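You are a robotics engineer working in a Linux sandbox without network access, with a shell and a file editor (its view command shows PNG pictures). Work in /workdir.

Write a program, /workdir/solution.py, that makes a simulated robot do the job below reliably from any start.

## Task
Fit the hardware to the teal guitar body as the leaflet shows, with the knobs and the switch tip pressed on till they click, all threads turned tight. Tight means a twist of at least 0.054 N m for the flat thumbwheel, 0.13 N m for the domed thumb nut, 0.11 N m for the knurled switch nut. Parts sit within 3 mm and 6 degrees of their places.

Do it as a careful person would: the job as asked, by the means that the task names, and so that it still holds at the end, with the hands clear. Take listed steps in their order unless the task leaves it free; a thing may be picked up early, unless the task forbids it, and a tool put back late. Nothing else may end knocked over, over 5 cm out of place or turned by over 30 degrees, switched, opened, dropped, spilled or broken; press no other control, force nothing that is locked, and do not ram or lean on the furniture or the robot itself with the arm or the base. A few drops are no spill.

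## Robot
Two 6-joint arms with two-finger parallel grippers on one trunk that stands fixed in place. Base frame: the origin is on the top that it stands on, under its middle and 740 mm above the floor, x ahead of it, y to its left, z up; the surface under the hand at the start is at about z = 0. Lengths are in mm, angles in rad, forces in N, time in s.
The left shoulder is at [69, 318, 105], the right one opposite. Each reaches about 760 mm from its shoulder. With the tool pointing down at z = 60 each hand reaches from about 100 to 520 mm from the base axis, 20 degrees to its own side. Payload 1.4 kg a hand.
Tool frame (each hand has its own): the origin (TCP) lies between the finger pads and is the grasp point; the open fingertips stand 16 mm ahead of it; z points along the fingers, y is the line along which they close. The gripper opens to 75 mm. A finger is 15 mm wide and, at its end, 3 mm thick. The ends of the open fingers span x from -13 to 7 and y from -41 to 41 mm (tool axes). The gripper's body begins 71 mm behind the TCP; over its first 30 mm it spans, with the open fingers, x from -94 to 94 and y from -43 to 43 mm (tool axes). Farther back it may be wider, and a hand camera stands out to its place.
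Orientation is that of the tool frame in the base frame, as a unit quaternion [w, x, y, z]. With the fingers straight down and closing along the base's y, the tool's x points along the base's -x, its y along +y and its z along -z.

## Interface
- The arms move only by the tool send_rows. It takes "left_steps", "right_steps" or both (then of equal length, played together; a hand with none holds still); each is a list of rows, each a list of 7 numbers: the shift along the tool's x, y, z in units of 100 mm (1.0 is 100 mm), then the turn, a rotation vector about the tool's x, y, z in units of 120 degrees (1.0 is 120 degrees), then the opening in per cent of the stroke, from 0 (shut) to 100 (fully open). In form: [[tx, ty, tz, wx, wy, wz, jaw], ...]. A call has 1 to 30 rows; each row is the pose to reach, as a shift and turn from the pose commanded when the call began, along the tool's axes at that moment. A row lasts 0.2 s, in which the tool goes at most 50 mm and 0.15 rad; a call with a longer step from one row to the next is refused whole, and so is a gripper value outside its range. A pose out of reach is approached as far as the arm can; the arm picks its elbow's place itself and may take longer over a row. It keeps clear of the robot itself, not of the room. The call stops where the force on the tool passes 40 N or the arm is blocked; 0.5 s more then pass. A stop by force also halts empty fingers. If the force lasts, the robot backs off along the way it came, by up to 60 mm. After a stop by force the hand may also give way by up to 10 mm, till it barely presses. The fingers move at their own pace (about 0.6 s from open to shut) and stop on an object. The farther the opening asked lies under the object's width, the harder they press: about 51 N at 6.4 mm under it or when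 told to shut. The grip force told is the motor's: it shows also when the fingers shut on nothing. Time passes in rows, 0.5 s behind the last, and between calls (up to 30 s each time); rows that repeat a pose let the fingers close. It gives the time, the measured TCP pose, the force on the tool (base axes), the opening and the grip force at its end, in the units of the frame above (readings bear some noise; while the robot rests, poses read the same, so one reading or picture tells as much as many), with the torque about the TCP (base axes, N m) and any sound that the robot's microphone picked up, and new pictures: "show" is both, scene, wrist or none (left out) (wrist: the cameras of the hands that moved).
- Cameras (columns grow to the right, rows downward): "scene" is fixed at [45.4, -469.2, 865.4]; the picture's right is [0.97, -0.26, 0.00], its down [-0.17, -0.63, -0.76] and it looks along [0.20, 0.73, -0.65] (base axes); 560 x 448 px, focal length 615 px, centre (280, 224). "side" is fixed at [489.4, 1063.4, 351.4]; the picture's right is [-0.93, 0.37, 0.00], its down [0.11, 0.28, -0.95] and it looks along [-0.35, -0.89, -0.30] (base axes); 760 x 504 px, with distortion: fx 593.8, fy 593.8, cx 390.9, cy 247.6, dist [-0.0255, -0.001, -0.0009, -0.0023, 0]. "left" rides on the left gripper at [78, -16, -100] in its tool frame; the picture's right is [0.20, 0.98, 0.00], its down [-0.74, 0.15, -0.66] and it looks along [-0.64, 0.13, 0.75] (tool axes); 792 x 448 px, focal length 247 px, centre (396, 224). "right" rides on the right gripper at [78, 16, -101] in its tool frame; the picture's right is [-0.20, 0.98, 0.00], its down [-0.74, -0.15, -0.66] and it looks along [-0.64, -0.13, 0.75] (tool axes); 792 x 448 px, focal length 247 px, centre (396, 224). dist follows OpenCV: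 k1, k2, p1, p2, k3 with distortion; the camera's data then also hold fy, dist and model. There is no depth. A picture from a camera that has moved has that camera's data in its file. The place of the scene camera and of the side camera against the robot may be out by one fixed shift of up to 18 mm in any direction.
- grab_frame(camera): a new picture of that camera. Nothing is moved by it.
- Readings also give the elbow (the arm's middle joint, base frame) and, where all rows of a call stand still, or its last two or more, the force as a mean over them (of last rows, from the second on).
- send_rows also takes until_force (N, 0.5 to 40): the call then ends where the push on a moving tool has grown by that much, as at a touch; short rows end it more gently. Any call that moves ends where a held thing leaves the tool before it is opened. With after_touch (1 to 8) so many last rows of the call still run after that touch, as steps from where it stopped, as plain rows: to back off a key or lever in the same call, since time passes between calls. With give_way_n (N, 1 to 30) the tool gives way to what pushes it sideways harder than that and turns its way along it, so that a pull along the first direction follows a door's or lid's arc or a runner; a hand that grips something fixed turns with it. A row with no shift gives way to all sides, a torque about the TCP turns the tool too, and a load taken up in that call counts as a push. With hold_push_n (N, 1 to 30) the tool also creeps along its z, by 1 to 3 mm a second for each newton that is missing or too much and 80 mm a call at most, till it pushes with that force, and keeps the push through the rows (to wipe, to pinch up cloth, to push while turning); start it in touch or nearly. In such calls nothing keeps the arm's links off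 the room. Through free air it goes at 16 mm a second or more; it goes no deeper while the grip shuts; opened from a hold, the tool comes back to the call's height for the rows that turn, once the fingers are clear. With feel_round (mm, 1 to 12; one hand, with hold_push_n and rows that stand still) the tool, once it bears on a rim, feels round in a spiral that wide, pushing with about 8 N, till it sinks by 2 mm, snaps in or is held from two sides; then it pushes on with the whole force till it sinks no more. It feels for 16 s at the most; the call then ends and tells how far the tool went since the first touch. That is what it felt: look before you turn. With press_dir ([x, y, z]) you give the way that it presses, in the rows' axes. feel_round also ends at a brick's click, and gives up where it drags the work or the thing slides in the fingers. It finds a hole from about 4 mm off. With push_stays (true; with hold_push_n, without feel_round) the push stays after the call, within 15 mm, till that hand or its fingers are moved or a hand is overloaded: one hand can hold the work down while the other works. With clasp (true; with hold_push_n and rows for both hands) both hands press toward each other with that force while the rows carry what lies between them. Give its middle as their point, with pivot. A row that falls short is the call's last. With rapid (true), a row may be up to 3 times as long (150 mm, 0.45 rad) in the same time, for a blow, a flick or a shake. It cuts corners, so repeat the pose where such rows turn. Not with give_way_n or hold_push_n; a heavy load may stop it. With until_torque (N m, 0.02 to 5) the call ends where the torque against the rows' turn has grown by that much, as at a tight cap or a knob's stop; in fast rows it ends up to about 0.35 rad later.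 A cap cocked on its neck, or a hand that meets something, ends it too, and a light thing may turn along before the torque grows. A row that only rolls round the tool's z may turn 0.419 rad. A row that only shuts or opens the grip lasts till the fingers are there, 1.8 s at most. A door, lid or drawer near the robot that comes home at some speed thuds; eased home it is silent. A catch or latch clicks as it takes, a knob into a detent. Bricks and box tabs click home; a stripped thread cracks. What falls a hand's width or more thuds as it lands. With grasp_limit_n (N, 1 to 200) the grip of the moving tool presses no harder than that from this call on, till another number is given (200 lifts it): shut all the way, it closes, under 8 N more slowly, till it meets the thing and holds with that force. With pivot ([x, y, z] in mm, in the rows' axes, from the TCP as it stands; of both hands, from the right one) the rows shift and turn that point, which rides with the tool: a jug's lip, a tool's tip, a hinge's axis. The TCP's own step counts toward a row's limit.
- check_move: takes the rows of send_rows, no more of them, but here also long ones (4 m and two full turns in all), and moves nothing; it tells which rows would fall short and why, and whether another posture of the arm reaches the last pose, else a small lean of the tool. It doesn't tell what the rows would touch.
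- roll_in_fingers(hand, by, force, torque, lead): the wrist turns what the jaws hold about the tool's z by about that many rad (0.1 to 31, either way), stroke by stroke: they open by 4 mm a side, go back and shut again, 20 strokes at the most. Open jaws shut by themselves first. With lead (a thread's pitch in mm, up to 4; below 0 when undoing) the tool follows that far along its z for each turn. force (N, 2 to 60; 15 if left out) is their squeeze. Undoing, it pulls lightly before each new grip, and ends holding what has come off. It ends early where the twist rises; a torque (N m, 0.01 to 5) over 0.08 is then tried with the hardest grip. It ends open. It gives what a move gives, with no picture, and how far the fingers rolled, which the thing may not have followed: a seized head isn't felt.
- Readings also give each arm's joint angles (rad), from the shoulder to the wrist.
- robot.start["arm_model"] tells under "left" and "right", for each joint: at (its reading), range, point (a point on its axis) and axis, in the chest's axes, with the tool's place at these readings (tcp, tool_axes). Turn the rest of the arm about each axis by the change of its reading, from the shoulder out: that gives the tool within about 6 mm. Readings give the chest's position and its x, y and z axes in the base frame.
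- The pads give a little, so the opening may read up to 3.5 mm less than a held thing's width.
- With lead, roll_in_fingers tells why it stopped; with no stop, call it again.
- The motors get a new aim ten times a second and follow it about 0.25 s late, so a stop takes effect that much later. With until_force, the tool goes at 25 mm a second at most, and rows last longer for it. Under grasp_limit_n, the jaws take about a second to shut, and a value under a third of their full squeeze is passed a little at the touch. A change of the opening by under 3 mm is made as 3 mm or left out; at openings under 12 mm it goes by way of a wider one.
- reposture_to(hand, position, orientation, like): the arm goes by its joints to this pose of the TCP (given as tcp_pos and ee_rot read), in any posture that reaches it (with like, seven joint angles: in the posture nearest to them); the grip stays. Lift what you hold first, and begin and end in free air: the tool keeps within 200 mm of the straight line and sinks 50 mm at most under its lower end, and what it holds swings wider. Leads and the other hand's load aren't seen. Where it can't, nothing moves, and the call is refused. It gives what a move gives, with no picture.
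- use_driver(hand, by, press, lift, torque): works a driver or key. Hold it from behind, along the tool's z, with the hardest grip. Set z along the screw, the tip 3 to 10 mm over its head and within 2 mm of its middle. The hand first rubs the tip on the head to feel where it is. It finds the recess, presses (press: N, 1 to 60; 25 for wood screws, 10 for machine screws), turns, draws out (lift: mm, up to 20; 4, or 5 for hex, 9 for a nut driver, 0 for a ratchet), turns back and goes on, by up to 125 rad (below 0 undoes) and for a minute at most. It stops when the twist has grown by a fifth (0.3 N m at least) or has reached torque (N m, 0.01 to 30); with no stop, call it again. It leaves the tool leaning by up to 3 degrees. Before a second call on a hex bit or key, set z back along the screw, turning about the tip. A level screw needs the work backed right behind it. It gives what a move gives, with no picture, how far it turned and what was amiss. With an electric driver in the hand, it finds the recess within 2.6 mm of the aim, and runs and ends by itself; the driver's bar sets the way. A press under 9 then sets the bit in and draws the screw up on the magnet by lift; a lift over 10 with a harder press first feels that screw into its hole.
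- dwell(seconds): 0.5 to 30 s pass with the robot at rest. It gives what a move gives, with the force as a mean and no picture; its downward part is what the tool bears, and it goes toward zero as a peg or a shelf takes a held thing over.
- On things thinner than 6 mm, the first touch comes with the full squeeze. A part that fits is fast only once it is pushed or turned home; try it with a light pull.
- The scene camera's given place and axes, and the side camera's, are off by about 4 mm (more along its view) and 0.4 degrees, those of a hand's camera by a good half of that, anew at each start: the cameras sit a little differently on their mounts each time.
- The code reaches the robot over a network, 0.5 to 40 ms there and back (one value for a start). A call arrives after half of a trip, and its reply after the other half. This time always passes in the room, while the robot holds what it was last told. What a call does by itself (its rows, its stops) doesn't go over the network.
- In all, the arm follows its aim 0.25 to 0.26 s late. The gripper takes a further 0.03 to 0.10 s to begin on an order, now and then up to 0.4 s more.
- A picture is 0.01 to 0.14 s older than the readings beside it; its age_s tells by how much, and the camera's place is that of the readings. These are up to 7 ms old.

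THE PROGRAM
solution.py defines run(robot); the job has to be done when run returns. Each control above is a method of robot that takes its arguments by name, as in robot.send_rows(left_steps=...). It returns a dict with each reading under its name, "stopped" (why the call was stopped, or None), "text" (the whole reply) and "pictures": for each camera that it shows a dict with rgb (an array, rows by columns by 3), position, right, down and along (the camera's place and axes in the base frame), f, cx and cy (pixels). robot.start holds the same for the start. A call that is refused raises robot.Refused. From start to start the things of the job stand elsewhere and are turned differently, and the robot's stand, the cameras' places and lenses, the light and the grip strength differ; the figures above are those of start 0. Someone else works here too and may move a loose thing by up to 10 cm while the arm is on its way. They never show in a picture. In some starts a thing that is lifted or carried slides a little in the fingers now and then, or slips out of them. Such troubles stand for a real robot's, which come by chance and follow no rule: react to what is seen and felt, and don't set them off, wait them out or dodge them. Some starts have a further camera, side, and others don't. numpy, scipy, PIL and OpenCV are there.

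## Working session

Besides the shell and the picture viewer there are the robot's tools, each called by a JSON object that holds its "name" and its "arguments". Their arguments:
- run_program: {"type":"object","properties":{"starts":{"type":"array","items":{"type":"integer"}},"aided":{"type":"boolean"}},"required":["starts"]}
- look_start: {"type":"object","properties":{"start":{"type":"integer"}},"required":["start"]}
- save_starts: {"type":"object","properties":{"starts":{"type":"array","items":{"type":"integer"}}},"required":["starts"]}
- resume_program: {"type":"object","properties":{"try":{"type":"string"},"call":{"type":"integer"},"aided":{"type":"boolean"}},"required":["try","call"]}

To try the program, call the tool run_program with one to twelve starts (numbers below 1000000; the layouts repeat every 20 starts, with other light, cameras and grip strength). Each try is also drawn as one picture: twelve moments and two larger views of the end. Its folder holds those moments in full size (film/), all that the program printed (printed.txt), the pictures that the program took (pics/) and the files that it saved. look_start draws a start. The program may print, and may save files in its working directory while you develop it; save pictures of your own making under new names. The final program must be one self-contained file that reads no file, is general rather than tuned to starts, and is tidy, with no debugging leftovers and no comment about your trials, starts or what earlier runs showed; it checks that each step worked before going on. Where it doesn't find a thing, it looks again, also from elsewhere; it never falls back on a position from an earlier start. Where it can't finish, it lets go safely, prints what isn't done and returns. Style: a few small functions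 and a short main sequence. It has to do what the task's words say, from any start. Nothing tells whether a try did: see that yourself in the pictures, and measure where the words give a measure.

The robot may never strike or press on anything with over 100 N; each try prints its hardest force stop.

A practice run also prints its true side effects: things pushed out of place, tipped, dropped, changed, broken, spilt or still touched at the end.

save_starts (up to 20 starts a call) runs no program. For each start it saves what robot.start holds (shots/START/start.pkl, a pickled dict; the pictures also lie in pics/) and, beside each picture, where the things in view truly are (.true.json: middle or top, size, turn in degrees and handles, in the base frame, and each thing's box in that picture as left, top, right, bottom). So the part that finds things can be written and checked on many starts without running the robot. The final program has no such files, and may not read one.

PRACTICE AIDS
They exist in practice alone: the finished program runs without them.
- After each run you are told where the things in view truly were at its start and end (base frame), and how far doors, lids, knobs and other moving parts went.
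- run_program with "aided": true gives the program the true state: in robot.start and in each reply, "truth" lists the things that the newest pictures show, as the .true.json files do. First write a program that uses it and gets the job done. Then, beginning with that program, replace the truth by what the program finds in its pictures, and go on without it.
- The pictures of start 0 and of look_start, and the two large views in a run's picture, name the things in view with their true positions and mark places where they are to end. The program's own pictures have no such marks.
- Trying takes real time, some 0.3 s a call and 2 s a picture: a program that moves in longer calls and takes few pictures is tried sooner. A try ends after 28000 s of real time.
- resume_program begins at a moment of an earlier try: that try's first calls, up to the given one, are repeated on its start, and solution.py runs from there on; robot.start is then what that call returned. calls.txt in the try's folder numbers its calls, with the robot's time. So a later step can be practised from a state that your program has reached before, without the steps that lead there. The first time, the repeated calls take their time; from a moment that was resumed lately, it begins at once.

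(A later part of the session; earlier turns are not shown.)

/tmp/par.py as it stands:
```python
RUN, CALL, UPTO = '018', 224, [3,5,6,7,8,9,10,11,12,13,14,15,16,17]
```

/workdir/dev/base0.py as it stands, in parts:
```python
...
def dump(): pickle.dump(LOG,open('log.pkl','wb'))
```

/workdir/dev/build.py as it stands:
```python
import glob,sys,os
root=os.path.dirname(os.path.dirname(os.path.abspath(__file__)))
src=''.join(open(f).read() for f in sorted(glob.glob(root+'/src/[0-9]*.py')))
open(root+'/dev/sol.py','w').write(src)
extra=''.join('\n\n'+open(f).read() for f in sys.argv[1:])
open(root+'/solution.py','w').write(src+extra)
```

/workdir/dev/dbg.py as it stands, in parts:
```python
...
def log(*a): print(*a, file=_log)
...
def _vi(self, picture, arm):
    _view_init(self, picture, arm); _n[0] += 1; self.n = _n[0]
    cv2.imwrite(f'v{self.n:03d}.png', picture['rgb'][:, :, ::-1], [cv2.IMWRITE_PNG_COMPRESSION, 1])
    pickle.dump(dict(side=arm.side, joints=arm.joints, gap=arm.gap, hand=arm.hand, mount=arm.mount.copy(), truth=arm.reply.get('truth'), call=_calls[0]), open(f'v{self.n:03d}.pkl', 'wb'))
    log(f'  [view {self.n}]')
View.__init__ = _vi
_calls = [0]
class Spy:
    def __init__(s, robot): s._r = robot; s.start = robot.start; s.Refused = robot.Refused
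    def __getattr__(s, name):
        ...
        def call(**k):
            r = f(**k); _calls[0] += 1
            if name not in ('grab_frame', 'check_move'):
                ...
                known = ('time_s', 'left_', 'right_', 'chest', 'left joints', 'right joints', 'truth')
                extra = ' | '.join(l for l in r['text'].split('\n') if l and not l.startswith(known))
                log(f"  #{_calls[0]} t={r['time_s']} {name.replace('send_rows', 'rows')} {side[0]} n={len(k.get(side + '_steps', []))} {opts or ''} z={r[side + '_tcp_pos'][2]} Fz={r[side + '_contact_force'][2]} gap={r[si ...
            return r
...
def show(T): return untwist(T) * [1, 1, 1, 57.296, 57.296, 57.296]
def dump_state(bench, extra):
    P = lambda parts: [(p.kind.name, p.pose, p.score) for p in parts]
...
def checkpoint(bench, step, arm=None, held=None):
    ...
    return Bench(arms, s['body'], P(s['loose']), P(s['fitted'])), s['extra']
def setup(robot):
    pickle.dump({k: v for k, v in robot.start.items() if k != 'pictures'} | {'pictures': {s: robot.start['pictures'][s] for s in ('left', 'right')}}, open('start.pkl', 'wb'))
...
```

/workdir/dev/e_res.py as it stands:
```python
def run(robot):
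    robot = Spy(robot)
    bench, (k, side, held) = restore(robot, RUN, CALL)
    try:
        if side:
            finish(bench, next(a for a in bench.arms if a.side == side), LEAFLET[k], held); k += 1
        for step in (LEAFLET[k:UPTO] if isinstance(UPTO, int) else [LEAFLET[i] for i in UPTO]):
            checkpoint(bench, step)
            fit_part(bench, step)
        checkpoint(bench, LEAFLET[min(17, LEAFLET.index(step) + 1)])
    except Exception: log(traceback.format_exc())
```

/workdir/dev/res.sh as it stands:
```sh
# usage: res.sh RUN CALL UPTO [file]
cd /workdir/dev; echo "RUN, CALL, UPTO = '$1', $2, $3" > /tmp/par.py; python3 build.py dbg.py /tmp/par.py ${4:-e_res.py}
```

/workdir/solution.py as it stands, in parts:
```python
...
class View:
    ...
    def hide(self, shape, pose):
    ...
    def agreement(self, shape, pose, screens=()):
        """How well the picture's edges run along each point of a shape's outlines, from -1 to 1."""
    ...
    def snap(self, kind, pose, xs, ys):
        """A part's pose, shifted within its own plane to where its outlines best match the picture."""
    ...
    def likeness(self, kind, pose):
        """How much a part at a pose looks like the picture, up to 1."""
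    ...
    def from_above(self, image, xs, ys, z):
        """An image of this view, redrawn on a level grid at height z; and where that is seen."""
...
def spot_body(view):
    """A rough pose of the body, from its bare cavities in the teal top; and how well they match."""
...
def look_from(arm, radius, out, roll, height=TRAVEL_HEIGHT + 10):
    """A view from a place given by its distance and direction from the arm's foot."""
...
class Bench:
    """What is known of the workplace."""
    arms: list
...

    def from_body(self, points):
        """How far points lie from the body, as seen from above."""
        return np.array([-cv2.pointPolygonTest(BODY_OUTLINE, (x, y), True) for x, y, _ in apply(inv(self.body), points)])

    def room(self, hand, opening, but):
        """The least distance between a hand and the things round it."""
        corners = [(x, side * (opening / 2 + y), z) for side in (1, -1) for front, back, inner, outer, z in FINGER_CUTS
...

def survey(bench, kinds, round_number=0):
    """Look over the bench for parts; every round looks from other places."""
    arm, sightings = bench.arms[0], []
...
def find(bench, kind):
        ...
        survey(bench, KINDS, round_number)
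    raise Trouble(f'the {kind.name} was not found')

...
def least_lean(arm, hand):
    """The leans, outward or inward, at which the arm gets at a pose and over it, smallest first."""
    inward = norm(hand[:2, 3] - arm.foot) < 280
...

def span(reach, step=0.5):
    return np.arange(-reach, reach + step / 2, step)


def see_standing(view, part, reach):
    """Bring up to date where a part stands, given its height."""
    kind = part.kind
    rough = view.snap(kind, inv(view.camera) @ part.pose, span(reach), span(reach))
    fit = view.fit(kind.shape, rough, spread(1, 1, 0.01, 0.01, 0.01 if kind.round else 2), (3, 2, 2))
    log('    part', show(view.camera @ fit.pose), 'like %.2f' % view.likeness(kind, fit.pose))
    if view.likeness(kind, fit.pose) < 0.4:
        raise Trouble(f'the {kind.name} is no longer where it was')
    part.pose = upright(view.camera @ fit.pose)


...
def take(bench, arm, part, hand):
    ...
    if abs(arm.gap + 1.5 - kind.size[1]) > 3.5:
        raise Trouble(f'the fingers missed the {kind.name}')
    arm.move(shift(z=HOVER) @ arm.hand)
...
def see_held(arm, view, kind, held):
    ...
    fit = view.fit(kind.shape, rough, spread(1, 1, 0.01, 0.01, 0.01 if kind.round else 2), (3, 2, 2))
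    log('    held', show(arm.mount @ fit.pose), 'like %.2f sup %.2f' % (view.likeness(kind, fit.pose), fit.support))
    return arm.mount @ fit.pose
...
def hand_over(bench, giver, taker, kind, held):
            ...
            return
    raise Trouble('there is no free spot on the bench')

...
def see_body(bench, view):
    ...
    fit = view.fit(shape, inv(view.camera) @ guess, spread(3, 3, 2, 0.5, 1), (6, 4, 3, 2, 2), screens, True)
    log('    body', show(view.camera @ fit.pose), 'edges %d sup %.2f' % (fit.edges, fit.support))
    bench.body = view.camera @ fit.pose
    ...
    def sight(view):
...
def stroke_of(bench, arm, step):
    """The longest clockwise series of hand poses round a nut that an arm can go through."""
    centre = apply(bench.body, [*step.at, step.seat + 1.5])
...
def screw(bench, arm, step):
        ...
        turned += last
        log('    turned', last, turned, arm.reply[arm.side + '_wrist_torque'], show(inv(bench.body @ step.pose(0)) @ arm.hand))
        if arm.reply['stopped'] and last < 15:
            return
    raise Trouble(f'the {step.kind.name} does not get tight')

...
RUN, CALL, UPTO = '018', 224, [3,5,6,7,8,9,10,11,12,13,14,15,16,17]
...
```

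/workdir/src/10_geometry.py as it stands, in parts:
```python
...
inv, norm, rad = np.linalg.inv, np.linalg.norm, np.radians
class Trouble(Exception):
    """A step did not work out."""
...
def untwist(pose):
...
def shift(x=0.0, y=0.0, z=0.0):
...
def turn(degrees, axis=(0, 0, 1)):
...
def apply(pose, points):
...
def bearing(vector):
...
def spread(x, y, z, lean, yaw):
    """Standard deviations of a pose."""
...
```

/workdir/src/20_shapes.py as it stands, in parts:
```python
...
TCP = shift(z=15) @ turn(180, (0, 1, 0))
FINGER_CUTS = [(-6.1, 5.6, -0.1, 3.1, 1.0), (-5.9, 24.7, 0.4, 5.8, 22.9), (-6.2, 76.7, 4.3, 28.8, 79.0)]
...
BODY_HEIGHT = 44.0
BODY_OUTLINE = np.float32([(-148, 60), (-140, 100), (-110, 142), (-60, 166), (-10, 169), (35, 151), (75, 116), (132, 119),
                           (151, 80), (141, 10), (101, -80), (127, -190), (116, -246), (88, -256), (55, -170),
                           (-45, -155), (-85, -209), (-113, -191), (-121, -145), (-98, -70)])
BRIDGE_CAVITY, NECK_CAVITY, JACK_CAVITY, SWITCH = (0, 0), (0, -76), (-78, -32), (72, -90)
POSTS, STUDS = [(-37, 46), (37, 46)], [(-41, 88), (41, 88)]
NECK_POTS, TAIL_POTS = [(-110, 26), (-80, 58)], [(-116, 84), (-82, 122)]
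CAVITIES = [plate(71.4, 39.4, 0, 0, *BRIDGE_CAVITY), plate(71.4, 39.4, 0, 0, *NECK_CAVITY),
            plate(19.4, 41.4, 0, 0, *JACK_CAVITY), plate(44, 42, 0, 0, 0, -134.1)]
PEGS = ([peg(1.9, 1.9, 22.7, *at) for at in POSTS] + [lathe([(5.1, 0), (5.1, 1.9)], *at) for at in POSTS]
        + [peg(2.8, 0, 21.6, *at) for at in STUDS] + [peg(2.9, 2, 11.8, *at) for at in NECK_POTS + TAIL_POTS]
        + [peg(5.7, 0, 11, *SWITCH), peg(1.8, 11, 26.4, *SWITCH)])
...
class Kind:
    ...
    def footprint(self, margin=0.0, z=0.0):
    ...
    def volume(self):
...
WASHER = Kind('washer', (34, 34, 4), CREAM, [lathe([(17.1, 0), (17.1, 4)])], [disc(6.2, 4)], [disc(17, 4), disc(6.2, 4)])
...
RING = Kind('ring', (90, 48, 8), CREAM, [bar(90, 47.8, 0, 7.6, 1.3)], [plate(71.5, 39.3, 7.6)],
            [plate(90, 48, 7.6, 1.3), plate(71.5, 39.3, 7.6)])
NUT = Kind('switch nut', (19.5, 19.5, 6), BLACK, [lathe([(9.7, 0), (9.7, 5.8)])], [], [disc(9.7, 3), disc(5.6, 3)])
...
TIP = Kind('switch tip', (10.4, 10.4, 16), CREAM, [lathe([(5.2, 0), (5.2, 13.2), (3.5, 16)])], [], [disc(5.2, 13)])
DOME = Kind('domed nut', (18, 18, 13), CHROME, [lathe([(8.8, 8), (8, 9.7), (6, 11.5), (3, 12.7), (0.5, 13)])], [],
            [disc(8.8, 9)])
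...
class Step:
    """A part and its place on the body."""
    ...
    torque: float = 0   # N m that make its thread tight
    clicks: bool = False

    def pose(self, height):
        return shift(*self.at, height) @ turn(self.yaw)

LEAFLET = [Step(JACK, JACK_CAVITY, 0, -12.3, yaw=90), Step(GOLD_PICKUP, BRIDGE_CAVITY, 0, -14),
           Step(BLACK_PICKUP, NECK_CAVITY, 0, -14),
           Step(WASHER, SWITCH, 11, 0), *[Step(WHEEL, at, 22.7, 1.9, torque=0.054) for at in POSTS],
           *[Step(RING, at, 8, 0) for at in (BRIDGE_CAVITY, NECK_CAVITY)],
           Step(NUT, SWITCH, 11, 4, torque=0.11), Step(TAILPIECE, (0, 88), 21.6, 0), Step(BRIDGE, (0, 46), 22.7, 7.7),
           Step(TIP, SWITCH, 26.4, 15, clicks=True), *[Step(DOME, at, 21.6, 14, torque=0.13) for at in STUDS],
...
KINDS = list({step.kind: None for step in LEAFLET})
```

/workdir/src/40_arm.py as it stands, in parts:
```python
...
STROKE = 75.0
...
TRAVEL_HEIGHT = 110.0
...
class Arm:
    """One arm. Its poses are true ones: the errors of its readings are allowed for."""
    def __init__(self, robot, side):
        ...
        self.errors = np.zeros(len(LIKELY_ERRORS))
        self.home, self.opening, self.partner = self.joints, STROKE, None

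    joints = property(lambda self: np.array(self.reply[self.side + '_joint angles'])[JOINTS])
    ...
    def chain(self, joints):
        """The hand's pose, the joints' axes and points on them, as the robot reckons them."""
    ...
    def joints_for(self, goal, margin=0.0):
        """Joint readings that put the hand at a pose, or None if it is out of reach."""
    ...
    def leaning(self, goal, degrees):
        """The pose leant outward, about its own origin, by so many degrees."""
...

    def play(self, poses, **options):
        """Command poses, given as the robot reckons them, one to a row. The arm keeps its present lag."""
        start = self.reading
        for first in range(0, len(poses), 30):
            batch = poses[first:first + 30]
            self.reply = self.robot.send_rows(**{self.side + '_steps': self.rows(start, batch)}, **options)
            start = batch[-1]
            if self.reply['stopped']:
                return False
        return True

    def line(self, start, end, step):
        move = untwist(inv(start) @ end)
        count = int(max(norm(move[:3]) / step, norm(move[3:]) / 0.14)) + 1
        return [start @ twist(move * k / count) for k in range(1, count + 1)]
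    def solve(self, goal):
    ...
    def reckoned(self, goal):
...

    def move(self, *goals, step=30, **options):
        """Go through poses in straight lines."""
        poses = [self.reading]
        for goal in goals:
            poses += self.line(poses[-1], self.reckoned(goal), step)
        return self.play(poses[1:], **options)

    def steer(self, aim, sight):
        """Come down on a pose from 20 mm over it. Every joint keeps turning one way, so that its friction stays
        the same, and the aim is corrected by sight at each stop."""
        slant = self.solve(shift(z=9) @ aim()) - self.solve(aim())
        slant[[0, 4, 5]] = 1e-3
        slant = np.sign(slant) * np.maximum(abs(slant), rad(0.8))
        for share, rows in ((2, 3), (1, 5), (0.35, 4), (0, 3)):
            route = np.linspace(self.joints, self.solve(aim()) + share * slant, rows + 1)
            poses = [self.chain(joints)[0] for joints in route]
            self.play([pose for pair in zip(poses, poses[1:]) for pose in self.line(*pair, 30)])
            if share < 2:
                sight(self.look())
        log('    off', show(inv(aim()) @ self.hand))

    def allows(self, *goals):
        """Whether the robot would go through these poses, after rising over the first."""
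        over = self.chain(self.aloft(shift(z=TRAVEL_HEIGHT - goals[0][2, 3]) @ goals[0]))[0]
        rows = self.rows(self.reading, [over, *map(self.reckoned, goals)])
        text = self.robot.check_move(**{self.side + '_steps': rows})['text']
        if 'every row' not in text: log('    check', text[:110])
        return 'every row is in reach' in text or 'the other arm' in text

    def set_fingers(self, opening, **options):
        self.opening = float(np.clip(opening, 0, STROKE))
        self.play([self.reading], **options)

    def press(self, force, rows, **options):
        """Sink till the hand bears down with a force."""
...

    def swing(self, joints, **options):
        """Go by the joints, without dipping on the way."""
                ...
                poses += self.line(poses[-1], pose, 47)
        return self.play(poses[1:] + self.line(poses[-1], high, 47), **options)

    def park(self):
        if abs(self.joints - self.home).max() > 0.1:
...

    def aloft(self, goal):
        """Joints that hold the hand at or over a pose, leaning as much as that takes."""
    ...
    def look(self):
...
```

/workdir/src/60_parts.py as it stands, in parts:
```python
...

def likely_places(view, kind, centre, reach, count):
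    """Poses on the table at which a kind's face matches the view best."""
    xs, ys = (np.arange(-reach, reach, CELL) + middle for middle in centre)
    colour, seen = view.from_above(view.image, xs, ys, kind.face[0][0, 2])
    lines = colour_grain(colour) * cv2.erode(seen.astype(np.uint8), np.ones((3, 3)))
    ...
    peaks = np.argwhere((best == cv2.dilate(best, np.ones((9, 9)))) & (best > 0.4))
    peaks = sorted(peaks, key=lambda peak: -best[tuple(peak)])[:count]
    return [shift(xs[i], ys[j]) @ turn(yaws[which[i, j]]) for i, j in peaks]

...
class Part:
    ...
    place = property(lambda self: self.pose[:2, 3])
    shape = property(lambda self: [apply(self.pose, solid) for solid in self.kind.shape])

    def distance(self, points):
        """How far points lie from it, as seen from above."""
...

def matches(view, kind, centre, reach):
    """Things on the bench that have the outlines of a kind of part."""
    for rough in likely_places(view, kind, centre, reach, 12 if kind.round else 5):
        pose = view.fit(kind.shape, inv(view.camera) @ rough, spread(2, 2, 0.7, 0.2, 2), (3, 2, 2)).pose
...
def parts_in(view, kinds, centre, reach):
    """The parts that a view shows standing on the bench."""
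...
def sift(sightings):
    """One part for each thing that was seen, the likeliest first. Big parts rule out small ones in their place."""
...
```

```bash
cd /workdir; cp -r src src_v3; python3 - <<'E'
import re
p='/workdir/src/40_arm.py'; s=open(p).read()
a=s.index("    def play(self"); b=s.index("    def line(self")
s=s[:a]+'''    def play(self, poses, **options):
        """Command poses, given as the robot reckons them, one to a row. The arm keeps its present lag."""
        start = self.reading
        for first in range(0, len(poses), 30):
            batch = poses[first:first + 30]
            self.reply = self.robot.send_rows(**{self.side + '_steps': self.rows(start, batch)}, **options)
            start = batch[-1]
            self.clicked |= any(sound in self.reply['text'] for sound in ('snap', 'click'))
            if self.reply['stopped'] and 'until_torque' in options:
                return
            if self.reply['stopped']:
                raise Trouble(f"the {self.side} hand stopped ({self.reply['stopped']})")

'''+s[b:]
a=s.index("    def move(self"); b=s.index("    def allows(self")
s=s[:a]+'''    def move(self, *goals, step=30, **options):
        """Go through poses in straight lines."""
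        poses = [self.reading]
        for goal in goals:
            poses += self.line(poses[-1], self.reckoned(goal), step)
        self.play(poses[1:], **options)

    def slant(self, goal):
        """A small turn of every joint that raises the hand 9 mm over a pose, and tilts it as little as that allows."""
        joints = self.solve(goal)
        pose, axes, pivots = self.chain(joints)
        tilts = np.array(list(itertools.product(span(4), repeat=3)))
        slopes = np.c_[np.cross(axes, pose[:3, 3] - pivots), axes].T
        turns = np.linalg.solve(slopes, np.c_[np.zeros_like(tilts) + [0, 0, 9], rad(tilts)].T).T
        beyond = np.maximum(self.limits[:, 0] - joints - 3 * turns, joints + 3 * turns - self.limits[:, 1]).max(1)
        merit = np.minimum(np.degrees(abs(turns)).min(1), 0.8) - norm(tilts, axis=1) / 20 - 9 * np.maximum(beyond + 0.02, 0)
        return turns[merit.argmax()]

    def steer(self, aim, sight):
        """Come down on a pose from above. Every joint keeps turning one way, so that its friction stays the same,
        and the aim is corrected by sight on the way."""
        slant = self.slant(aim())
        self.swing(self.solve(aim()) + 3 * slant)
        for share, rows in ((2, 2), (1, 4), (0.35, 4), (0, 3)):
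            route = np.linspace(self.joints, self.solve(aim()) + share * slant, rows + 1)
            poses = [self.chain(joints)[0] for joints in route]
            self.play([pose for pair in zip(poses, poses[1:]) for pose in self.line(*pair, 30)])
            if 0 < share < 2:
                sight()
        log('    off', show(inv(aim()) @ self.hand))

'''+s[b:]
a=s.index("    def press(self"); b=s.index("    def swing(self")
s=s[:a]+'''    def bearing_down(self, force):
        return dict(hold_push_n=force, press_dir=(-(self.hand @ TCP)[2, :3]).tolist())

    def press(self, force, rows):
        """Sink till the hand bears down with a force."""
        self.play([self.reading] * rows, **self.bearing_down(force))

'''+s[b:]
s=s.replace("def swing(self, joints, **options):","def swing(self, joints):").replace("        return self.play(poses[1:] + self.line(poses[-1], high, 47), **options)","        self.play(poses[1:] + self.line(poses[-1], high, 47))")
s=s.replace('''    def set_fingers(self, opening, **options):
        self.opening = float(np.clip(opening, 0, STROKE))
        self.play([self.reading], **options)''','''    def set_fingers(self, opening):
        self.opening = opening
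        self.play([self.reading])''')
a=s.index("    def park(self"); b=s.index("    def aloft(self")
s=s[:a]+'''    def rise(self, height=TRAVEL_HEIGHT):
        """Go straight up to a height, and then lean as much as the reach takes."""
        if self.hand[2, 3] < height - 10:
            self.swing(self.aloft(shift(z=height - self.hand[2, 3]) @ self.hand))

    def park(self):
        """Leave the middle of the bench to the other arm."""
        if self.hand[1, 3] / self.foot[1] < 0.85:
            self.rise()
            self.swing(self.aloft(shift(*self.foot + [280, 0], TRAVEL_HEIGHT)))

    def travel(self, joints):
        """Swing through free air, with the other arm out of the way."""
        self.partner.park()
        self.rise()
        self.swing(joints)

    def go_over(self, goal):
        self.travel(self.aloft(shift(z=TRAVEL_HEIGHT - goal[2, 3]) @ goal))

'''+s[b:]
s=s.replace("        self.home, self.opening, self.partner = self.joints, STROKE, None\n","""        self.opening, self.partner, self.clicked = STROKE, None, False
        self.table = 0.0    # the height at which its fingertips meet the bench
        self.load = None    # the part that it holds, in the hand's frame
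""")
open(p,'w').write(s)

p='/workdir/src/10_geometry.py'; s=open(p).read()
s+='''

def span(reach, step=0.5):
    return np.arange(-reach, reach + step / 2, step)


def upright(pose):
    return shift(*pose[:3, 3]) @ turn(bearing(pose[:3, 0]))


def leant(degrees):
    """A hand's pose, tipped back toward its camera."""
    return turn(-degrees, (0, 1, 0))
'''
open(p,'w').write(s)
E
cat > src/70_fetch.py <<'E'


# ------------------------------------------------------------------ fetching parts

# Where the left hand looks for parts from: distance and direction from the arm's foot, and roll.
STATIONS = [(240, -65, 0), (330, -35, 0), (220, -20, 0), (380, -5, 0), (230, 15, 0), (380, 20, 0), (340, 42, 0),
            (240, 55, 0), (200, 60, 90), (230, 25, 90), (210, -10, 90), (210, -50, 90)]
HOVER = 36.0


@dataclass
class Bench:
    """What is known of the workplace."""
    arms: list
    body: np.ndarray
    loose: list = field(default_factory=list)    # parts that lie about
    fitted: list = field(default_factory=list)   # parts in their places, in the body's frame

    def from_body(self, points):
        """How far points lie from the body, as seen from above."""
        flat = apply(inv(self.body), points).reshape(-1, 3)
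        return np.reshape([-cv2.pointPolygonTest(BODY_OUTLINE, (x, y), True) for x, y, _ in flat], np.shape(points)[:-1])

    def room(self, hand, opening, but=None):
        """The least distance between a hand and the things round it."""
        corners = [(x, side * (opening / 2 + y), z) for side in (1, -1) for front, back, inner, outer, z in FINGER_CUTS
                   for x, y in ((front, inner), (front, outer), (back, inner))]
        corners = np.reshape(corners, (2, 3, 3, 3))
        points = np.concatenate([corners[:, k] + share * (corners[:, k + 1] - corners[:, k])
                                 for k in (0, 1) for share in (0, 0.33, 0.66)]).reshape(-1, 3)
        points = apply(hand, np.vstack([points, [(x, y, 86) for x in (-94, 94) for y in (-45, 45)]]))
        things = [part for part in self.loose if part is not but]
        x, y, _ = apply(inv(self.body), points).T
        gaps = [np.maximum(168 + 0.58 * points[:, 2] - x, y - 335)]
        if hand[2, 3] > BODY_HEIGHT - 10:
            pegs = [Part(TIP, shift(*at, 8)) for at in [SWITCH, *POSTS, *STUDS, *NECK_POTS, *TAIL_POTS]]
            things += [Part(part.kind, self.body @ part.pose) for part in self.fitted + pegs]
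        else:
            gaps.append(np.maximum(self.from_body(points), points[:, 2] - BODY_HEIGHT))
        return np.min(gaps + [np.maximum(part.distance(points), points[:, 2] - part.top) for part in things])

    def note(self, sightings):
        """Add parts that were seen to the known ones."""
        self.loose = sift(sightings + self.loose)
        for part in self.loose:
            part.pose = upright(part.pose)


def survey(bench, kinds, round_number=0):
    """Look over the bench for parts; every round looks from other places."""
    arm, sightings = bench.arms[0], []
    arm.opening = STROKE
    for radius, out, roll in STATIONS:
        view = look_from(arm, radius + 25 * np.sin(2 * round_number), out + 9 * np.sin(round_number), roll)
        sightings += parts_in(view, kinds, apply(arm.hand, [10, 0, 0])[:2], 200)
    bench.loose = [part for part in bench.loose if part.kind not in kinds]
    bench.note(sightings)


def find(bench, kind):
    for round_number in range(1, 5):
        for part in bench.loose:
            if part.kind is kind:
                return part
        survey(bench, KINDS, round_number)
    raise Trouble(f'the {kind.name} was not found')


def opening_for(kind):
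    return kind.size[1] + 14


def least_lean(arm, hand):
    """The leans, outward or inward, at which the arm gets at a pose and over it, smallest first."""
    inward = norm(hand[:2, 3] - arm.foot) < 280
    for lean in range(0, 37, 4):
        goal = arm.leaning(hand, -lean if inward else lean)
        if all(arm.joints_for(shift(z=height) @ goal, 0.03) is not None for height in (HOVER, 0)):
            yield lean, goal
            if not inward:
                return


def choose_grip(bench, arm, part, lean=0, strictly=False):
    """The best pose of the hand for taking a part, with the fingertips level with its foot; or None.
    The hand is tipped back by lean; unless strictly so, it leans on as far as the reach takes."""
    kind, choices = part.kind, []
    places = (0, -25, 25) if kind.size[0] > 3 * kind.size[1] else (0,)
    for roll, along in itertools.product(range(0, 360, 15 if kind.round else 180), places):
        level = part.pose @ shift(along) @ turn(roll)
        away = abs((bearing(level[:3, 0]) - bearing(part.place - arm.foot) + 180) % 360 - 180)
        for extra, hand in least_lean(arm, level @ leant(lean)) if away < 118 else ():
            if strictly and extra:
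                break
            sideways = np.degrees(np.arcsin(abs(hand[2, 1])))
            crowding = max(0, 7 - bench.room(hand, opening_for(kind), part))
            choices.append((extra + (3 if kind.round else 0.5) * sideways + 4 * crowding + abs(along) / 4 + away / 60, hand))
    for cost, hand in sorted(choices, key=lambda choice: choice[0])[:4 if strictly else None]:
        if (cost < 18 or not strictly) and arm.allows(shift(z=HOVER) @ hand, hand):
            return hand
    return None


def see_standing(view, part, reach):
    """Bring up to date where a part stands, given its height."""
    kind = part.kind
    rough = view.snap(kind, inv(view.camera) @ part.pose, span(reach), span(reach))
    fit = view.fit(kind.shape, rough, spread(1, 1, 0.01, 0.01, 0.01 if kind.round else 2), (3, 2, 2))
    log('    part', show(view.camera @ fit.pose), 'like %.2f' % view.likeness(kind, fit.pose))
    if view.likeness(kind, fit.pose) < 0.4:
        raise Trouble(f'the {kind.name} is no longer where it was')
    part.pose = upright(view.camera @ fit.pose)


def spot_again(bench, view, part):
    """Look for a part where it was last seen; if it has gone, note where it may be now."""
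    kind, height = part.kind, part.pose[2, 3]
    near = [seen for seen in matches(view, kind, part.place, 70, height)
            if norm(seen.place - part.place) < 20 and seen.score > 0.5]
    if not near:
        bench.note(parts_in(view, [kind], part.place, 170))
        raise Trouble(f'the {kind.name} is no longer where it was')
    best = max(near, key=lambda seen: seen.score).pose
    turned = 0 if kind.round else (bearing(best[:3, 0]) - bearing(part.pose[:3, 0]) + 90) % 180 - 90
    log('    spot', show(best), 'score %.2f moved' % max(seen.score for seen in near), best[:2, 3] - part.place, turned)
    part.pose = shift(*best[:2, 3], height) @ turn(bearing(part.pose[:3, 0]) + turned)


def lowest_tip(arm):
    return apply(arm.hand, [(x, y * arm.gap / 2, 0) for x in (-6, 6) for y in (-1, 1)])[:, 2].min()


def land_round(bench, arm, part, grip):
    """Set the open fingertips down on both sides of a part, on what it stands on."""
    kind, level = part.kind, part.pose[2, 3]
    arm.move(shift(z=HOVER) @ part.pose @ grip)
    spot_again(bench, arm.look(), part)
    for _ in range(4):
        arm.move(shift(z=max(kind.size[2] + 2, 14)) @ part.pose @ grip, step=10)
        arm.move(shift(z=6) @ part.pose @ grip, step=6)
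        arm.press(3, 5)
        if lowest_tip(arm) > level + 5:
            arm.press(3, 5)
        landed = lowest_tip(arm) < level + 6
        if landed:
            part.pose[2, 3] = lowest_tip(arm)
        see_standing(arm.look(), part, 6)
        off = (inv(part.pose @ grip) @ arm.hand)[:2, 3]
        log('    landed', landed, off)
        if landed and norm(off) < (3.5 if kind.round else 5):
            return
    raise Trouble(f'the fingers do not get round the {kind.name}')


def take(bench, arm, part, hand):
    """Pick a part up, and measure how it lies in the hand."""
    kind, grip, on_bench = part.kind, inv(part.pose) @ hand, part.pose[2, 3] < BODY_HEIGHT / 2
    arm.opening = opening_for(kind)
    arm.go_over(hand)
    bench.loose.remove(part)
    if on_bench:
        part.pose[2, 3] = arm.table
    land_round(bench, arm, part, grip)
    if on_bench:
        arm.table = (arm.table + part.pose[2, 3]) / 2
    raised = shift(z=kind.grip) @ arm.hand
    for _ in range(3):
        if raised[2, 3] - arm.hand[2, 3] > 1.2:
            arm.move(raised, step=5)
    held = inv(arm.hand) @ part.pose
    arm.set_fingers(0)
    if abs(arm.gap + 1.5 - kind.size[1]) > 3.5:
        raise Trouble(f'the fingers missed the {kind.name}')
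    if kind.grip:
        arm.press(3, 3)
        log('    raised', held[2, 3], (inv(arm.hand) @ part.pose)[2, 3])
        held[2, 3] = (inv(arm.hand) @ part.pose)[2, 3]
    held[1, 3] = 0
    arm.load = Part(kind, held)
    arm.move(shift(z=HOVER) @ arm.hand)
    see_load(arm, arm.look())


def see_load(arm, view):
    """Bring up to date how a part lies in the hand. It can only have shifted along the pads."""
    load = arm.load
    rough = view.snap(load.kind, inv(arm.mount) @ load.pose, span(2.5), span(2.5 if load.kind.round else 1))
    doubt = spread(1, 1, 0.01, 0.01, 0.01 if load.kind.round else 2)
    fit = view.fit(load.kind.shape, rough, doubt, (3, 2, 2))
    log('    held', load.pose[:3, 3], show(arm.mount @ fit.pose), 'like %.2f sup %.2f' % (view.likeness(load.kind, fit.pose), fit.support))
    load.pose = arm.mount @ fit.pose


def let_go(arm, opening):
    arm.load = None
    arm.set_fingers(opening)
    arm.swing(arm.aloft(shift(z=30) @ arm.hand))


def free_spots(bench, kind, arms):
    """Poses on the bench with room for a part, in easy reach of some arms; the best first."""
    poses = np.array([shift(x, y) @ turn(yaw) for x in range(110, 420, 20) for y in range(-140, 600, 20)
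                      if np.hypot(x, y) > 135 and all(200 < norm(arm.foot - [x, y]) < 425 for arm in arms)
                      for yaw in range(0, 360, 30)])
    rims = kind.footprint()[::3] @ poses[:, :3, :3].transpose(0, 2, 1) + poses[:, None, :3, 3]
    free = np.min([bench.from_body(rims), *(part.distance(rims) for part in bench.loose)], axis=(0, 2))
    farthest = np.max([norm(poses[:, :2, 3] - arm.foot, axis=1) for arm in arms], axis=0)
    return poses[[k for k in np.argsort(farthest / 20 - np.minimum(free, 35)) if free[k] > 12]]


def hand_over(bench, giver, taker, lean=0):
    """Stand a held part on a free spot of the bench, from which an arm can take it well."""
    kind, held = giver.load.kind, giver.load.pose
    for pose in free_spots(bench, kind, (giver, taker)):
        hand, part = pose @ inv(held), Part(kind, pose.copy())
        if (all(giver.joints_for(shift(z=height) @ hand, 0.05) is not None for height in (HOVER, 0))
                and bench.room(hand, opening_for(kind)) > 10 and giver.allows(shift(z=HOVER) @ hand, hand)
                and choose_grip(bench, taker, part, lean, True) is not None):
            giver.go_over(hand)
            giver.move(shift(z=HOVER) @ hand, shift(z=10 + giver.table) @ hand)
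            giver.press(3, 6)
            part.pose[:2, 3] = (giver.hand @ held)[:2, 3]
            bench.loose.insert(0, part)
            return let_go(giver, kind.size[1] + 9)
    raise Trouble('there is no free spot on the bench')


def fetch(bench, arm, kind, lean):
    """Get a part into a hand that is tipped back by lean, by way of a better spot if need be."""
    for _ in range(3):
        part = find(bench, kind)
        hand = choose_grip(bench, arm, part, lean, True)
        if hand is not None:
            return take(bench, arm, part, hand)
        giver = min(bench.arms, key=lambda other: norm(other.foot - part.place))
        hand = choose_grip(bench, giver, part)
        if hand is None:
            bench.loose.remove(part)
            break
        take(bench, giver, part, hand)
        hand_over(bench, giver, arm, lean)
    raise Trouble(f'the {kind.name} is out of reach')
E
cat > src/80_fit.py <<'E'


# ------------------------------------------------------------------ fitting parts to the body

NUDGES = [0, 0, 1.2, -1.2, 0, 2.4, -2.4]
SCREW_LEAN = 12.0   # brings the wrist over the fingertips, so that the arm stays still while the hand turns


def see_body(bench, arm, covered=()):
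    """Bring the body's pose up to date by a look at its features, of which parts may cover some."""
    view = arm.look()
    hidden = view.hidden.copy()
    if arm.load:
        view.hide([arm.load.kind.volume()], inv(arm.mount) @ arm.load.pose)
    screens = [apply(part.pose, part.kind.volume()) for part in [*bench.fitted, *covered]]
    shape = CAVITIES + PEGS + [part.shape[0] for part in bench.fitted if part.kind.round]
    guess = shift(*bench.body[:2, 3], BODY_HEIGHT) @ turn(bearing(bench.body[:3, 0]))
    fit = view.fit(shape, inv(view.camera) @ guess, spread(3, 3, 2, 0.5, 1), (6, 4, 3, 2, 2), screens, True)
    log('    body', show(view.camera @ fit.pose), 'edges %d sup %.2f' % (fit.edges, fit.support))
    if fit.support < 0.4:
        guess = spot_body(view)[1]
        fit = view.fit(shape, inv(view.camera) @ guess, spread(9, 9, 2, 0.5, 4), (12, 9, 6, 4, 3, 2, 2), screens, True)
        log('    BODY', show(view.camera @ fit.pose), 'edges %d sup %.2f' % (fit.edges, fit.support))
    if fit.support < 0.4:
        raise Trouble('the body is not seen clearly')
    bench.body, view.hidden = view.camera @ fit.pose, hidden
    return view


def placing(bench, arm, step, held):
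    """How easily an arm puts a part in its place, and the turn of the part about the vertical that suits it best."""
    yaws = np.arange(0, 360, 12 if step.kind.round else 180)
    ease = np.full(len(yaws), -1.0)
    for k, yaw in enumerate(yaws):
        hand = bench.body @ step.pose(step.entry + 5) @ turn(yaw) @ inv(held)
        out = hand[:2, 3] - arm.foot
        joints = arm.joints_for(hand) if hand[:2, 0] @ out > -0.5 * norm(out) and norm(out) < 560 else None
        if joints is not None:
            ease[k] = min((joints - arm.limits[:, 0]).min(), (arm.limits[:, 1] - joints).min())
    if step.starts_on_top:
        ease = np.min([np.roll(ease, k) for k in range(FIRST_TURN // 12 + 1)], axis=0)
    return ease.max(), yaws[ease.argmax()]


def choose_arm(bench, step):
    """The arm for a step, and how far its hand has to be tipped back to reach."""
    for lean, arm in itertools.product((0, SCREW_LEAN, 20), bench.arms):
        if placing(bench, arm, step, inv(shift(z=step.kind.grip) @ leant(lean)))[0] > 0.06:
            return arm, lean
    raise Trouble(f'the place of the {step.kind.name} is out of reach')


def load_on_body(bench, arm, step):
    """Where the held part is, from its place on the body's top."""
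    return (inv(bench.body @ step.pose(0)) @ arm.hand @ arm.load.pose)[:3, 3]


def catches(bench, arm, step):
    """Start a held nut on its thread, and try it with a light pull."""
    axis = shift(*(arm.hand @ arm.load.pose)[:3, 3])
    arm.move(*[axis @ turn(-angle) @ inv(axis) @ arm.hand for angle in range(0, FIRST_TURN + 1, 8)][1:], **arm.bearing_down(3))
    see_body(bench, arm)
    before = load_on_body(bench, arm, step)
    arm.move(shift(z=7) @ arm.hand, step=2.5)
    see_body(bench, arm)
    log('    pull', before, load_on_body(bench, arm, step))
    return load_on_body(bench, arm, step)[2] - before[2] < 2


def insert(bench, arm, step):
    """Carry the held part to its place and let it down there."""
    ease, yaw = placing(bench, arm, step, arm.load.pose)
    log('    ease', ease, yaw)

    def aim():
        return bench.body @ step.pose(step.entry + 3) @ turn(yaw) @ inv(arm.load.pose) @ shift(nudge)

    for attempt, nudge in enumerate(NUDGES):
        if attempt == 0:
            arm.go_over(aim())
            see_body(bench, arm)
        arm.steer(aim, lambda: see_body(bench, arm))
        arm.clicked = False
        arm.press(4, 4)
        see_body(bench, arm)
        height = load_on_body(bench, arm, step)[2]
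        log('    AT', load_on_body(bench, arm, step), 'in hand', apply(inv(arm.hand) @ bench.body, [*step.at, height]), arm.load.pose[:3, 3])
        if height < step.entry + 1.5 and catches(bench, arm, step) if step.starts_on_top else height < step.entry - 1:
            return
    raise Trouble(f'the {step.kind.name} does not go on')


def lower(bench, arm, step):
    """Let a part down as far as the hand can go with it."""
    for _ in range(4):
        before = load_on_body(bench, arm, step)[2]
        if before < max(step.seat, -step.kind.grip) + 2 or arm.clicked:
            return
        arm.press(5, int(np.clip((before - step.seat) / 2, 3, 10)))
        log('    at', load_on_body(bench, arm, step))
        if before - load_on_body(bench, arm, step)[2] < 1:
            return


def click_on(bench, arm, step):
    """Press a held part on, ever harder, till it clicks."""
    for force in (8, 13, 20, 28, 36):
        if not arm.clicked:
            arm.press(force, 7)
            log('    at', load_on_body(bench, arm, step), arm.force)


def stroke_of(bench, arm, step):
    """The longest clockwise series of hand poses round a nut that an arm can go through."""
    centre = apply(bench.body, [*step.at, step.seat + 2.5])
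    poses = [shift(*centre) @ turn(bearing(centre[:2] - arm.foot) + roll) @ leant(SCREW_LEAN) for roll in span(112, 16)[::-1]]
    runs = itertools.groupby(poses, key=lambda pose: arm.joints_for(pose, 0.025) is not None)
    return max((list(run) for reachable, run in runs if reachable), key=len, default=[])


def screw(bench, arm, step):
    """Run a nut down its thread, stroke by stroke, till it is tight."""
    nut, turned = Part(step.kind, step.pose(step.seat + 2)), 0
    arm.load = None
    while turned < 10 * 360:
        stroke = stroke_of(bench, arm, step)
        here = np.argmin([norm(untwist(inv(pose) @ arm.hand)[3:]) for pose in stroke])
        arm.set_fingers(step.kind.size[1] + 11)
        arm.play([arm.reckoned(pose) for pose in stroke[here::-1]], rapid=True)
        see_body(bench, arm, [nut])
        stroke = stroke_of(bench, arm, step)
        for _ in range(3):
            off = (inv(stroke[0]) @ arm.hand)[:3, 3]
            log('    off', off)
            if (abs(off) > [2.5, 3, 1.3]).any():
                arm.move(stroke[0], step=1.5)
            else: break
        arm.set_fingers(0)
        if abs(arm.gap + 1.5 - step.kind.size[1]) > 3.5:
            raise Trouble(f'the {step.kind.name} came off')
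        before = arm.joints[5]
        arm.play([arm.reckoned(pose) for pose in stroke[1:]], rapid=True, until_torque=1.6 * step.torque + 0.05)
        last = np.degrees(abs(arm.joints[5] - before))
        turned += last
        log('    turned', last, turned, arm.reply[arm.side + '_wrist_torque'], show(inv(bench.body @ step.pose(0)) @ arm.hand))
        if arm.reply['stopped'] and last < 30:
            return
    raise Trouble(f'the {step.kind.name} does not get tight')


def seen_height(bench, view, step):
    """The height at which a view shows a part on its place, and how well it matches."""
    kind, found = step.kind, []
    play = 0.3 if kind.round else 0.7
    for height in np.arange(step.seat, step.entry + 3, 2.5):
        shape = [np.maximum(solid, [-999, -999, -height]) for solid in kind.shape]
        guess = inv(view.camera) @ bench.body @ step.pose(height)
        pose = view.fit(shape, guess, spread(play, play, 1.5, 1, 0.01 if kind.round else 1), (3, 2, 2)).pose
        found.append((view.agreement(shape, pose).mean(), (inv(bench.body) @ view.camera @ pose)[2, 3]))
    log('    sits', np.array(found).T)
    return max(found)[::-1]


def fit_part(bench, step):
    arm, lean = choose_arm(bench, step)
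    log('    arm', arm.side, lean)
    fetch(bench, arm, step.kind, lean)
    checkpoint(bench, step)
    mount_part(bench, arm, step)


def mount_part(bench, arm, step):
    insert(bench, arm, step)
    if not step.starts_on_top:
        lower(bench, arm, step)
    if step.clicks:
        click_on(bench, arm, step)
    if step.torque:
        screw(bench, arm, step)
    let_go(arm, step.kind.size[1] + 9)
    part = Part(step.kind, step.pose(step.seat))
    seen_height(bench, see_body(bench, arm, [part]), step)
    bench.fitted.append(part)
E
python3 - <<'E'
p='/workdir/src/60_parts.py'; s=open(p).read()
s=s.replace('''def likely_places(view, kind, centre, reach, count):
    """Poses on the table at which a kind's face matches the view best."""''','''def likely_places(view, kind, centre, reach, level):
    """Poses on a level at which a kind's face matches the view best."""''')
s=s.replace("view.from_above(view.image, xs, ys, kind.face[0][0, 2])","view.from_above(view.image, xs, ys, level + kind.face[0][0, 2])")
s=s.replace("[:count]\n    return [shift(xs[i], ys[j]) @","[:12 if kind.round else 5]\n    return [shift(xs[i], ys[j], level) @")
s=s.replace('''def matches(view, kind, centre, reach):
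    """Things on the bench that have the outlines of a kind of part."""
    for rough in likely_places(view, kind, centre, reach, 12 if kind.round else 5):''','''def matches(view, kind, centre, reach, level=0.0):
    """Things that stand on a level and have the outlines of a kind of part."""
    for rough in likely_places(view, kind, centre, reach, level):''')
s=s.replace("    shape = property(lambda self: [apply","    top = property(lambda self: self.pose[2, 3] + self.kind.size[2])\n    shape = property(lambda self: [apply")
open(p,'w').write(s)
p='/workdir/src/20_shapes.py'; s=open(p).read()
s=s.replace("    clicks: bool = False\n","    clicks: bool = False\n\n    starts_on_top = property(lambda self: self.kind is DOME)\n")
s=s.replace("Step(WASHER, SWITCH, 11, 0)","Step(WASHER, SWITCH, 11, 0)").replace("Step(RING, at, 8, 0)","Step(RING, at, 10, 0)")
s=s.replace("lambda self: self.kind is DOME","lambda self: self.kind in (NUT, DOME)")
open(p,'w').write(s)
p='/workdir/src/80_fit.py'; s=open(p).read()
s=s.replace("SCREW_LEAN = 12.0 ","FIRST_TURN = 120\nSCREW_LEAN = 12.0 ")
open(p,'w').write(s)
p='/workdir/dev/dbg.py'; s=open(p).read()
s=s.replace("truth=arm.reply.get('truth'), call=_calls[0])","truth=_truth[0], call=_calls[0], load=arm.load and (arm.load.kind.name, arm.load.pose.copy()), opening=arm.opening)")
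s=s.replace("_calls = [0]\n","_calls = [0]; _truth = [None]; _cpu = [time.process_time()]\n")
s=s.replace("r = f(**k); _calls[0] += 1","cpu = time.process_time() - _cpu[0]; r = f(**k); _calls[0] += 1; _cpu[0] = time.process_time(); _truth[0] = r.get('truth')\n            if cpu > 0.7: log('  cpu %.1f' % cpu)")
s=s.replace("if l and not l.startswith(known))","if l and not l.startswith(known) and not l.startswith('stops so far'))")
a=s.index("def dump_state"); b=s.index("def setup")
s=s[:a]+'''def checkpoint(bench, step):
    P = lambda parts: [(p.kind.name, p.pose, p.score) for p in parts]
    arms = [{k: v for k, v in a.__dict__.items() if k not in ('robot', 'partner', 'reply')} | {'load': a.load and P([a.load])} for a in bench.arms]
    pickle.dump(dict(body=bench.body, loose=P(bench.loose), fitted=P(bench.fitted), extra=(LEAFLET.index(step),), arms=arms), open(f'ck{_calls[0]:04d}.pkl', 'wb'))
    log('CHECKPOINT', _calls[0], LEAFLET.index(step), step.kind.name, 'held' if any(a.load for a in bench.arms) else '')
def restore(robot, name, call):
    d = glob.glob(f'/workdir/runs/{name}*')[0]; s = pickle.load(open(f'{d}/ck{call:04d}.pkl', 'rb')); KN = {k.name: k for k in KINDS}
    for f in ('start.pkl', 'cal.pkl'): open(f, 'wb').write(open(f'{d}/{f}', 'rb').read())
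    P = lambda parts: [Part(KN[n], p, sc) for n, p, sc in parts]
    arms = []
    for state in s['arms']:
        a = Arm.__new__(Arm); a.__dict__.update(dict(table=0.0, load=None, clicked=False) | state); a.robot, a.reply = robot, robot.start; arms.append(a)
        a.load = a.load and P(a.load)[0]
    arms[0].partner, arms[1].partner = arms[::-1]; _calls[0] = call
    return Bench(arms, s['body'], P(s['loose']), P(s['fitted'])), s['extra'][0]
'''+s[b:]
open(p,'w').write(s)
open('/workdir/dev/e_res.py','w').write('''def run(robot):
    robot = Spy(robot)
    bench, k = restore(robot, RUN, CALL)
    try:
        for arm in bench.arms:
            if arm.load: mount_part(bench, arm, LEAFLET[k]); k += 1
        for step in (LEAFLET[k:UPTO] if isinstance(UPTO, int) else [LEAFLET[i] for i in UPTO]):
            checkpoint(bench, step)
            fit_part(bench, step)
        checkpoint(bench, LEAFLET[min(17, LEAFLET.index(step) + 1)])
    except Exception: log(traceback.format_exc())
''')
E
bash dev/res.sh 021_start0 1064 "[14,16,12]"; python3 -m pyflakes solution.py 2>&1 | head; python3 -c "import solution"; rm -f log.txt
```

```text
python3.13: No module named pyflakes
```

```bash
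cd /workdir/dev; cat > e_mech.py <<'E'
def run(robot):
    robot = Spy(robot)
    bench = setup(robot)
    for k in ORDER:
        step = LEAFLET[k]
        try:
            checkpoint(bench, step)
            fit_part(bench, step)
        except Exception:
            log(traceback.format_exc())
            for arm in bench.arms:
                if arm.load: return
E
echo "ORDER=[14,16,9,12,3,8]" > /tmp/par.py; python3 build.py dbg.py /tmp/par.py e_mech.py
```

```text
(no output)
```

{"name": "run_program", "arguments": {"starts": [42,35], "aided": true}}

```text
start 42: the program ran to its end; ended at 441 s after 377 calls; force stops 0; side effects: none; picture: runs/022_start42/film.png
truly, at the start (base frame, mm): open black pickup middle [107.0, 16.0, 13.0], turned 7.0 degrees; cream pickup ring middle [360.0, 103.0, 4.0], turned 8.0 degrees; covered gold pickup middle [171.0, 132.0, 13.0], turned 35.0 degrees; cream pickup ring middle [467.0, 128.0, 4.0], turned 1.0 degrees; saddle bridge middle [428.0, 312.0, 7.0], turned -10.0 degrees; tailpiece middle [489.0, 291.0, 7.0], turned 19.0 degrees; jack plate middle [369.0, 322.0, 9.0], turned -94.0 degrees; cream switch washer middle [249.0, 95.0, 2.0], turned -99.0 degrees; flat thumbwheel middle [256.0, 293.0, 3.0], turned -124.0 degrees; domed thumb nut middle [173.0, 299.0, 7.0], turned -105.0 degrees; flat thumbwheel middle [128.0, 264.0, 3.0], turned -80.0 degrees; domed thumb nut middle [269.0, 152.0, 7.0], turned -103.0 degrees; black knob middle [378.0, 225.0, 8.0], turned -60.0 degrees; black knob middle [304.0, 303.0, 8.0], turned -90.0 degrees; orange knob middle [125.0, 217.0, 8.0], turned -110.0 degrees; orange knob middle [235.0, 237.0, 8.0], turned -86.0 degrees
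truly, at the end (base frame, mm): open black pickup middle [107.0, 16.0, 13.0], turned 7.0 degrees; cream pickup ring middle [360.0, 103.0, 4.0], turned 8.0 degrees; covered gold pickup middle [171.0, 132.0, 13.0], turned 35.0 degrees; cream pickup ring middle [467.0, 128.0, 4.0], turned 1.0 degrees; saddle bridge middle [428.0, 312.0, 7.0], turned -10.0 degrees; tailpiece middle [346.0, -48.0, 50.0], turned -90.0 degrees; jack plate middle [369.0, 322.0, 9.0], turned -94.0 degrees; cream switch washer middle [418.0, -225.0, 45.0], turned -10.0 degrees; flat thumbwheel middle [256.0, 293.0, 3.0], turned -124.0 degrees; domed thumb nut middle [310.0, -75.0, 50.0], turned 49.0 degrees; flat thumbwheel middle [128.0, 264.0, 3.0], turned -80.0 degrees; domed thumb nut middle [269.0, 152.0, 7.0], turned -103.0 degrees; black knob middle [229.0, -51.0, 52.0], turned 144.0 degrees; black knob middle [304.0, 303.0, 8.0], turned -90.0 degrees; orange knob middle [125.0, 217.0, 8.0], turned -110.0 degrees; orange knob middle [235.0, -109.0, 52.0], turned 115.0 degrees

start 35: the program ran to its end; ended at 616 s after 446 calls; force stops 0; side effects: none; picture: runs/022_start35/film.png
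truly, at the start (base frame, mm): open black pickup middle [216.0, 445.0, 13.0], turned -5.0 degrees; cream pickup ring middle [380.0, 416.0, 4.0], turned -1.0 degrees; covered gold pickup middle [311.0, 434.0, 13.0], turned 8.0 degrees; cream pickup ring middle [459.0, 418.0, 4.0], turned -17.0 degrees; saddle bridge middle [422.0, 577.0, 7.0], turned 8.0 degrees; tailpiece middle [483.0, 598.0, 7.0], turned 28.0 degrees; jack plate middle [377.0, 621.0, 9.0], turned -90.0 degrees; cream switch washer middle [290.0, 536.0, 2.0], turned -86.0 degrees; flat thumbwheel middle [150.0, 646.0, 3.0], turned -87.0 degrees; domed thumb nut middle [274.0, 629.0, 7.0], turned -90.0 degrees; flat thumbwheel middle [272.0, 586.0, 3.0], turned -79.0 degrees; domed thumb nut middle [160.0, 566.0, 7.0], turned -104.0 degrees; black knob middle [376.0, 558.0, 8.0], turned -112.0 degrees; black knob middle [321.0, 591.0, 8.0], turned -115.0 degrees; orange knob middle [114.0, 424.0, 8.0], turned -118.0 degrees; orange knob middle [242.0, 527.0, 8.0], turned -108.0 degrees
truly, at the end (base frame, mm): open black pickup middle [216.0, 445.0, 13.0], turned -5.0 degrees; cream pickup ring middle [380.0, 416.0, 4.0], turned -1.0 degrees; covered gold pickup middle [311.0, 434.0, 13.0], turned 8.0 degrees; cream pickup ring middle [459.0, 418.0, 4.0], turned -17.0 degrees; saddle bridge middle [422.0, 577.0, 7.0], turned 8.0 degrees; tailpiece middle [483.0, 598.0, 7.0], turned 28.0 degrees; jack plate middle [377.0, 621.0, 9.0], turned -90.0 degrees; cream switch washer middle [416.0, 75.0, 45.0], turned -1.0 degrees; flat thumbwheel middle [150.0, 646.0, 3.0], turned -87.0 degrees; domed thumb nut middle [304.0, 253.0, 64.0], turned -65.0 degrees; flat thumbwheel middle [272.0, 586.0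, 3.0], turned -79.0 degrees; domed thumb nut middle [160.0, 566.0, 7.0], turned -104.0 degrees; black knob middle [376.0, 558.0, 8.0], turned -112.0 degrees; black knob middle [229.0, 249.0, 52.0], turned -178.0 degrees; orange knob middle [114.0, 424.0, 8.0], turned -118.0 degrees; orange knob middle [235.0, 191.0, 52.0], turned 170.0 degrees
```

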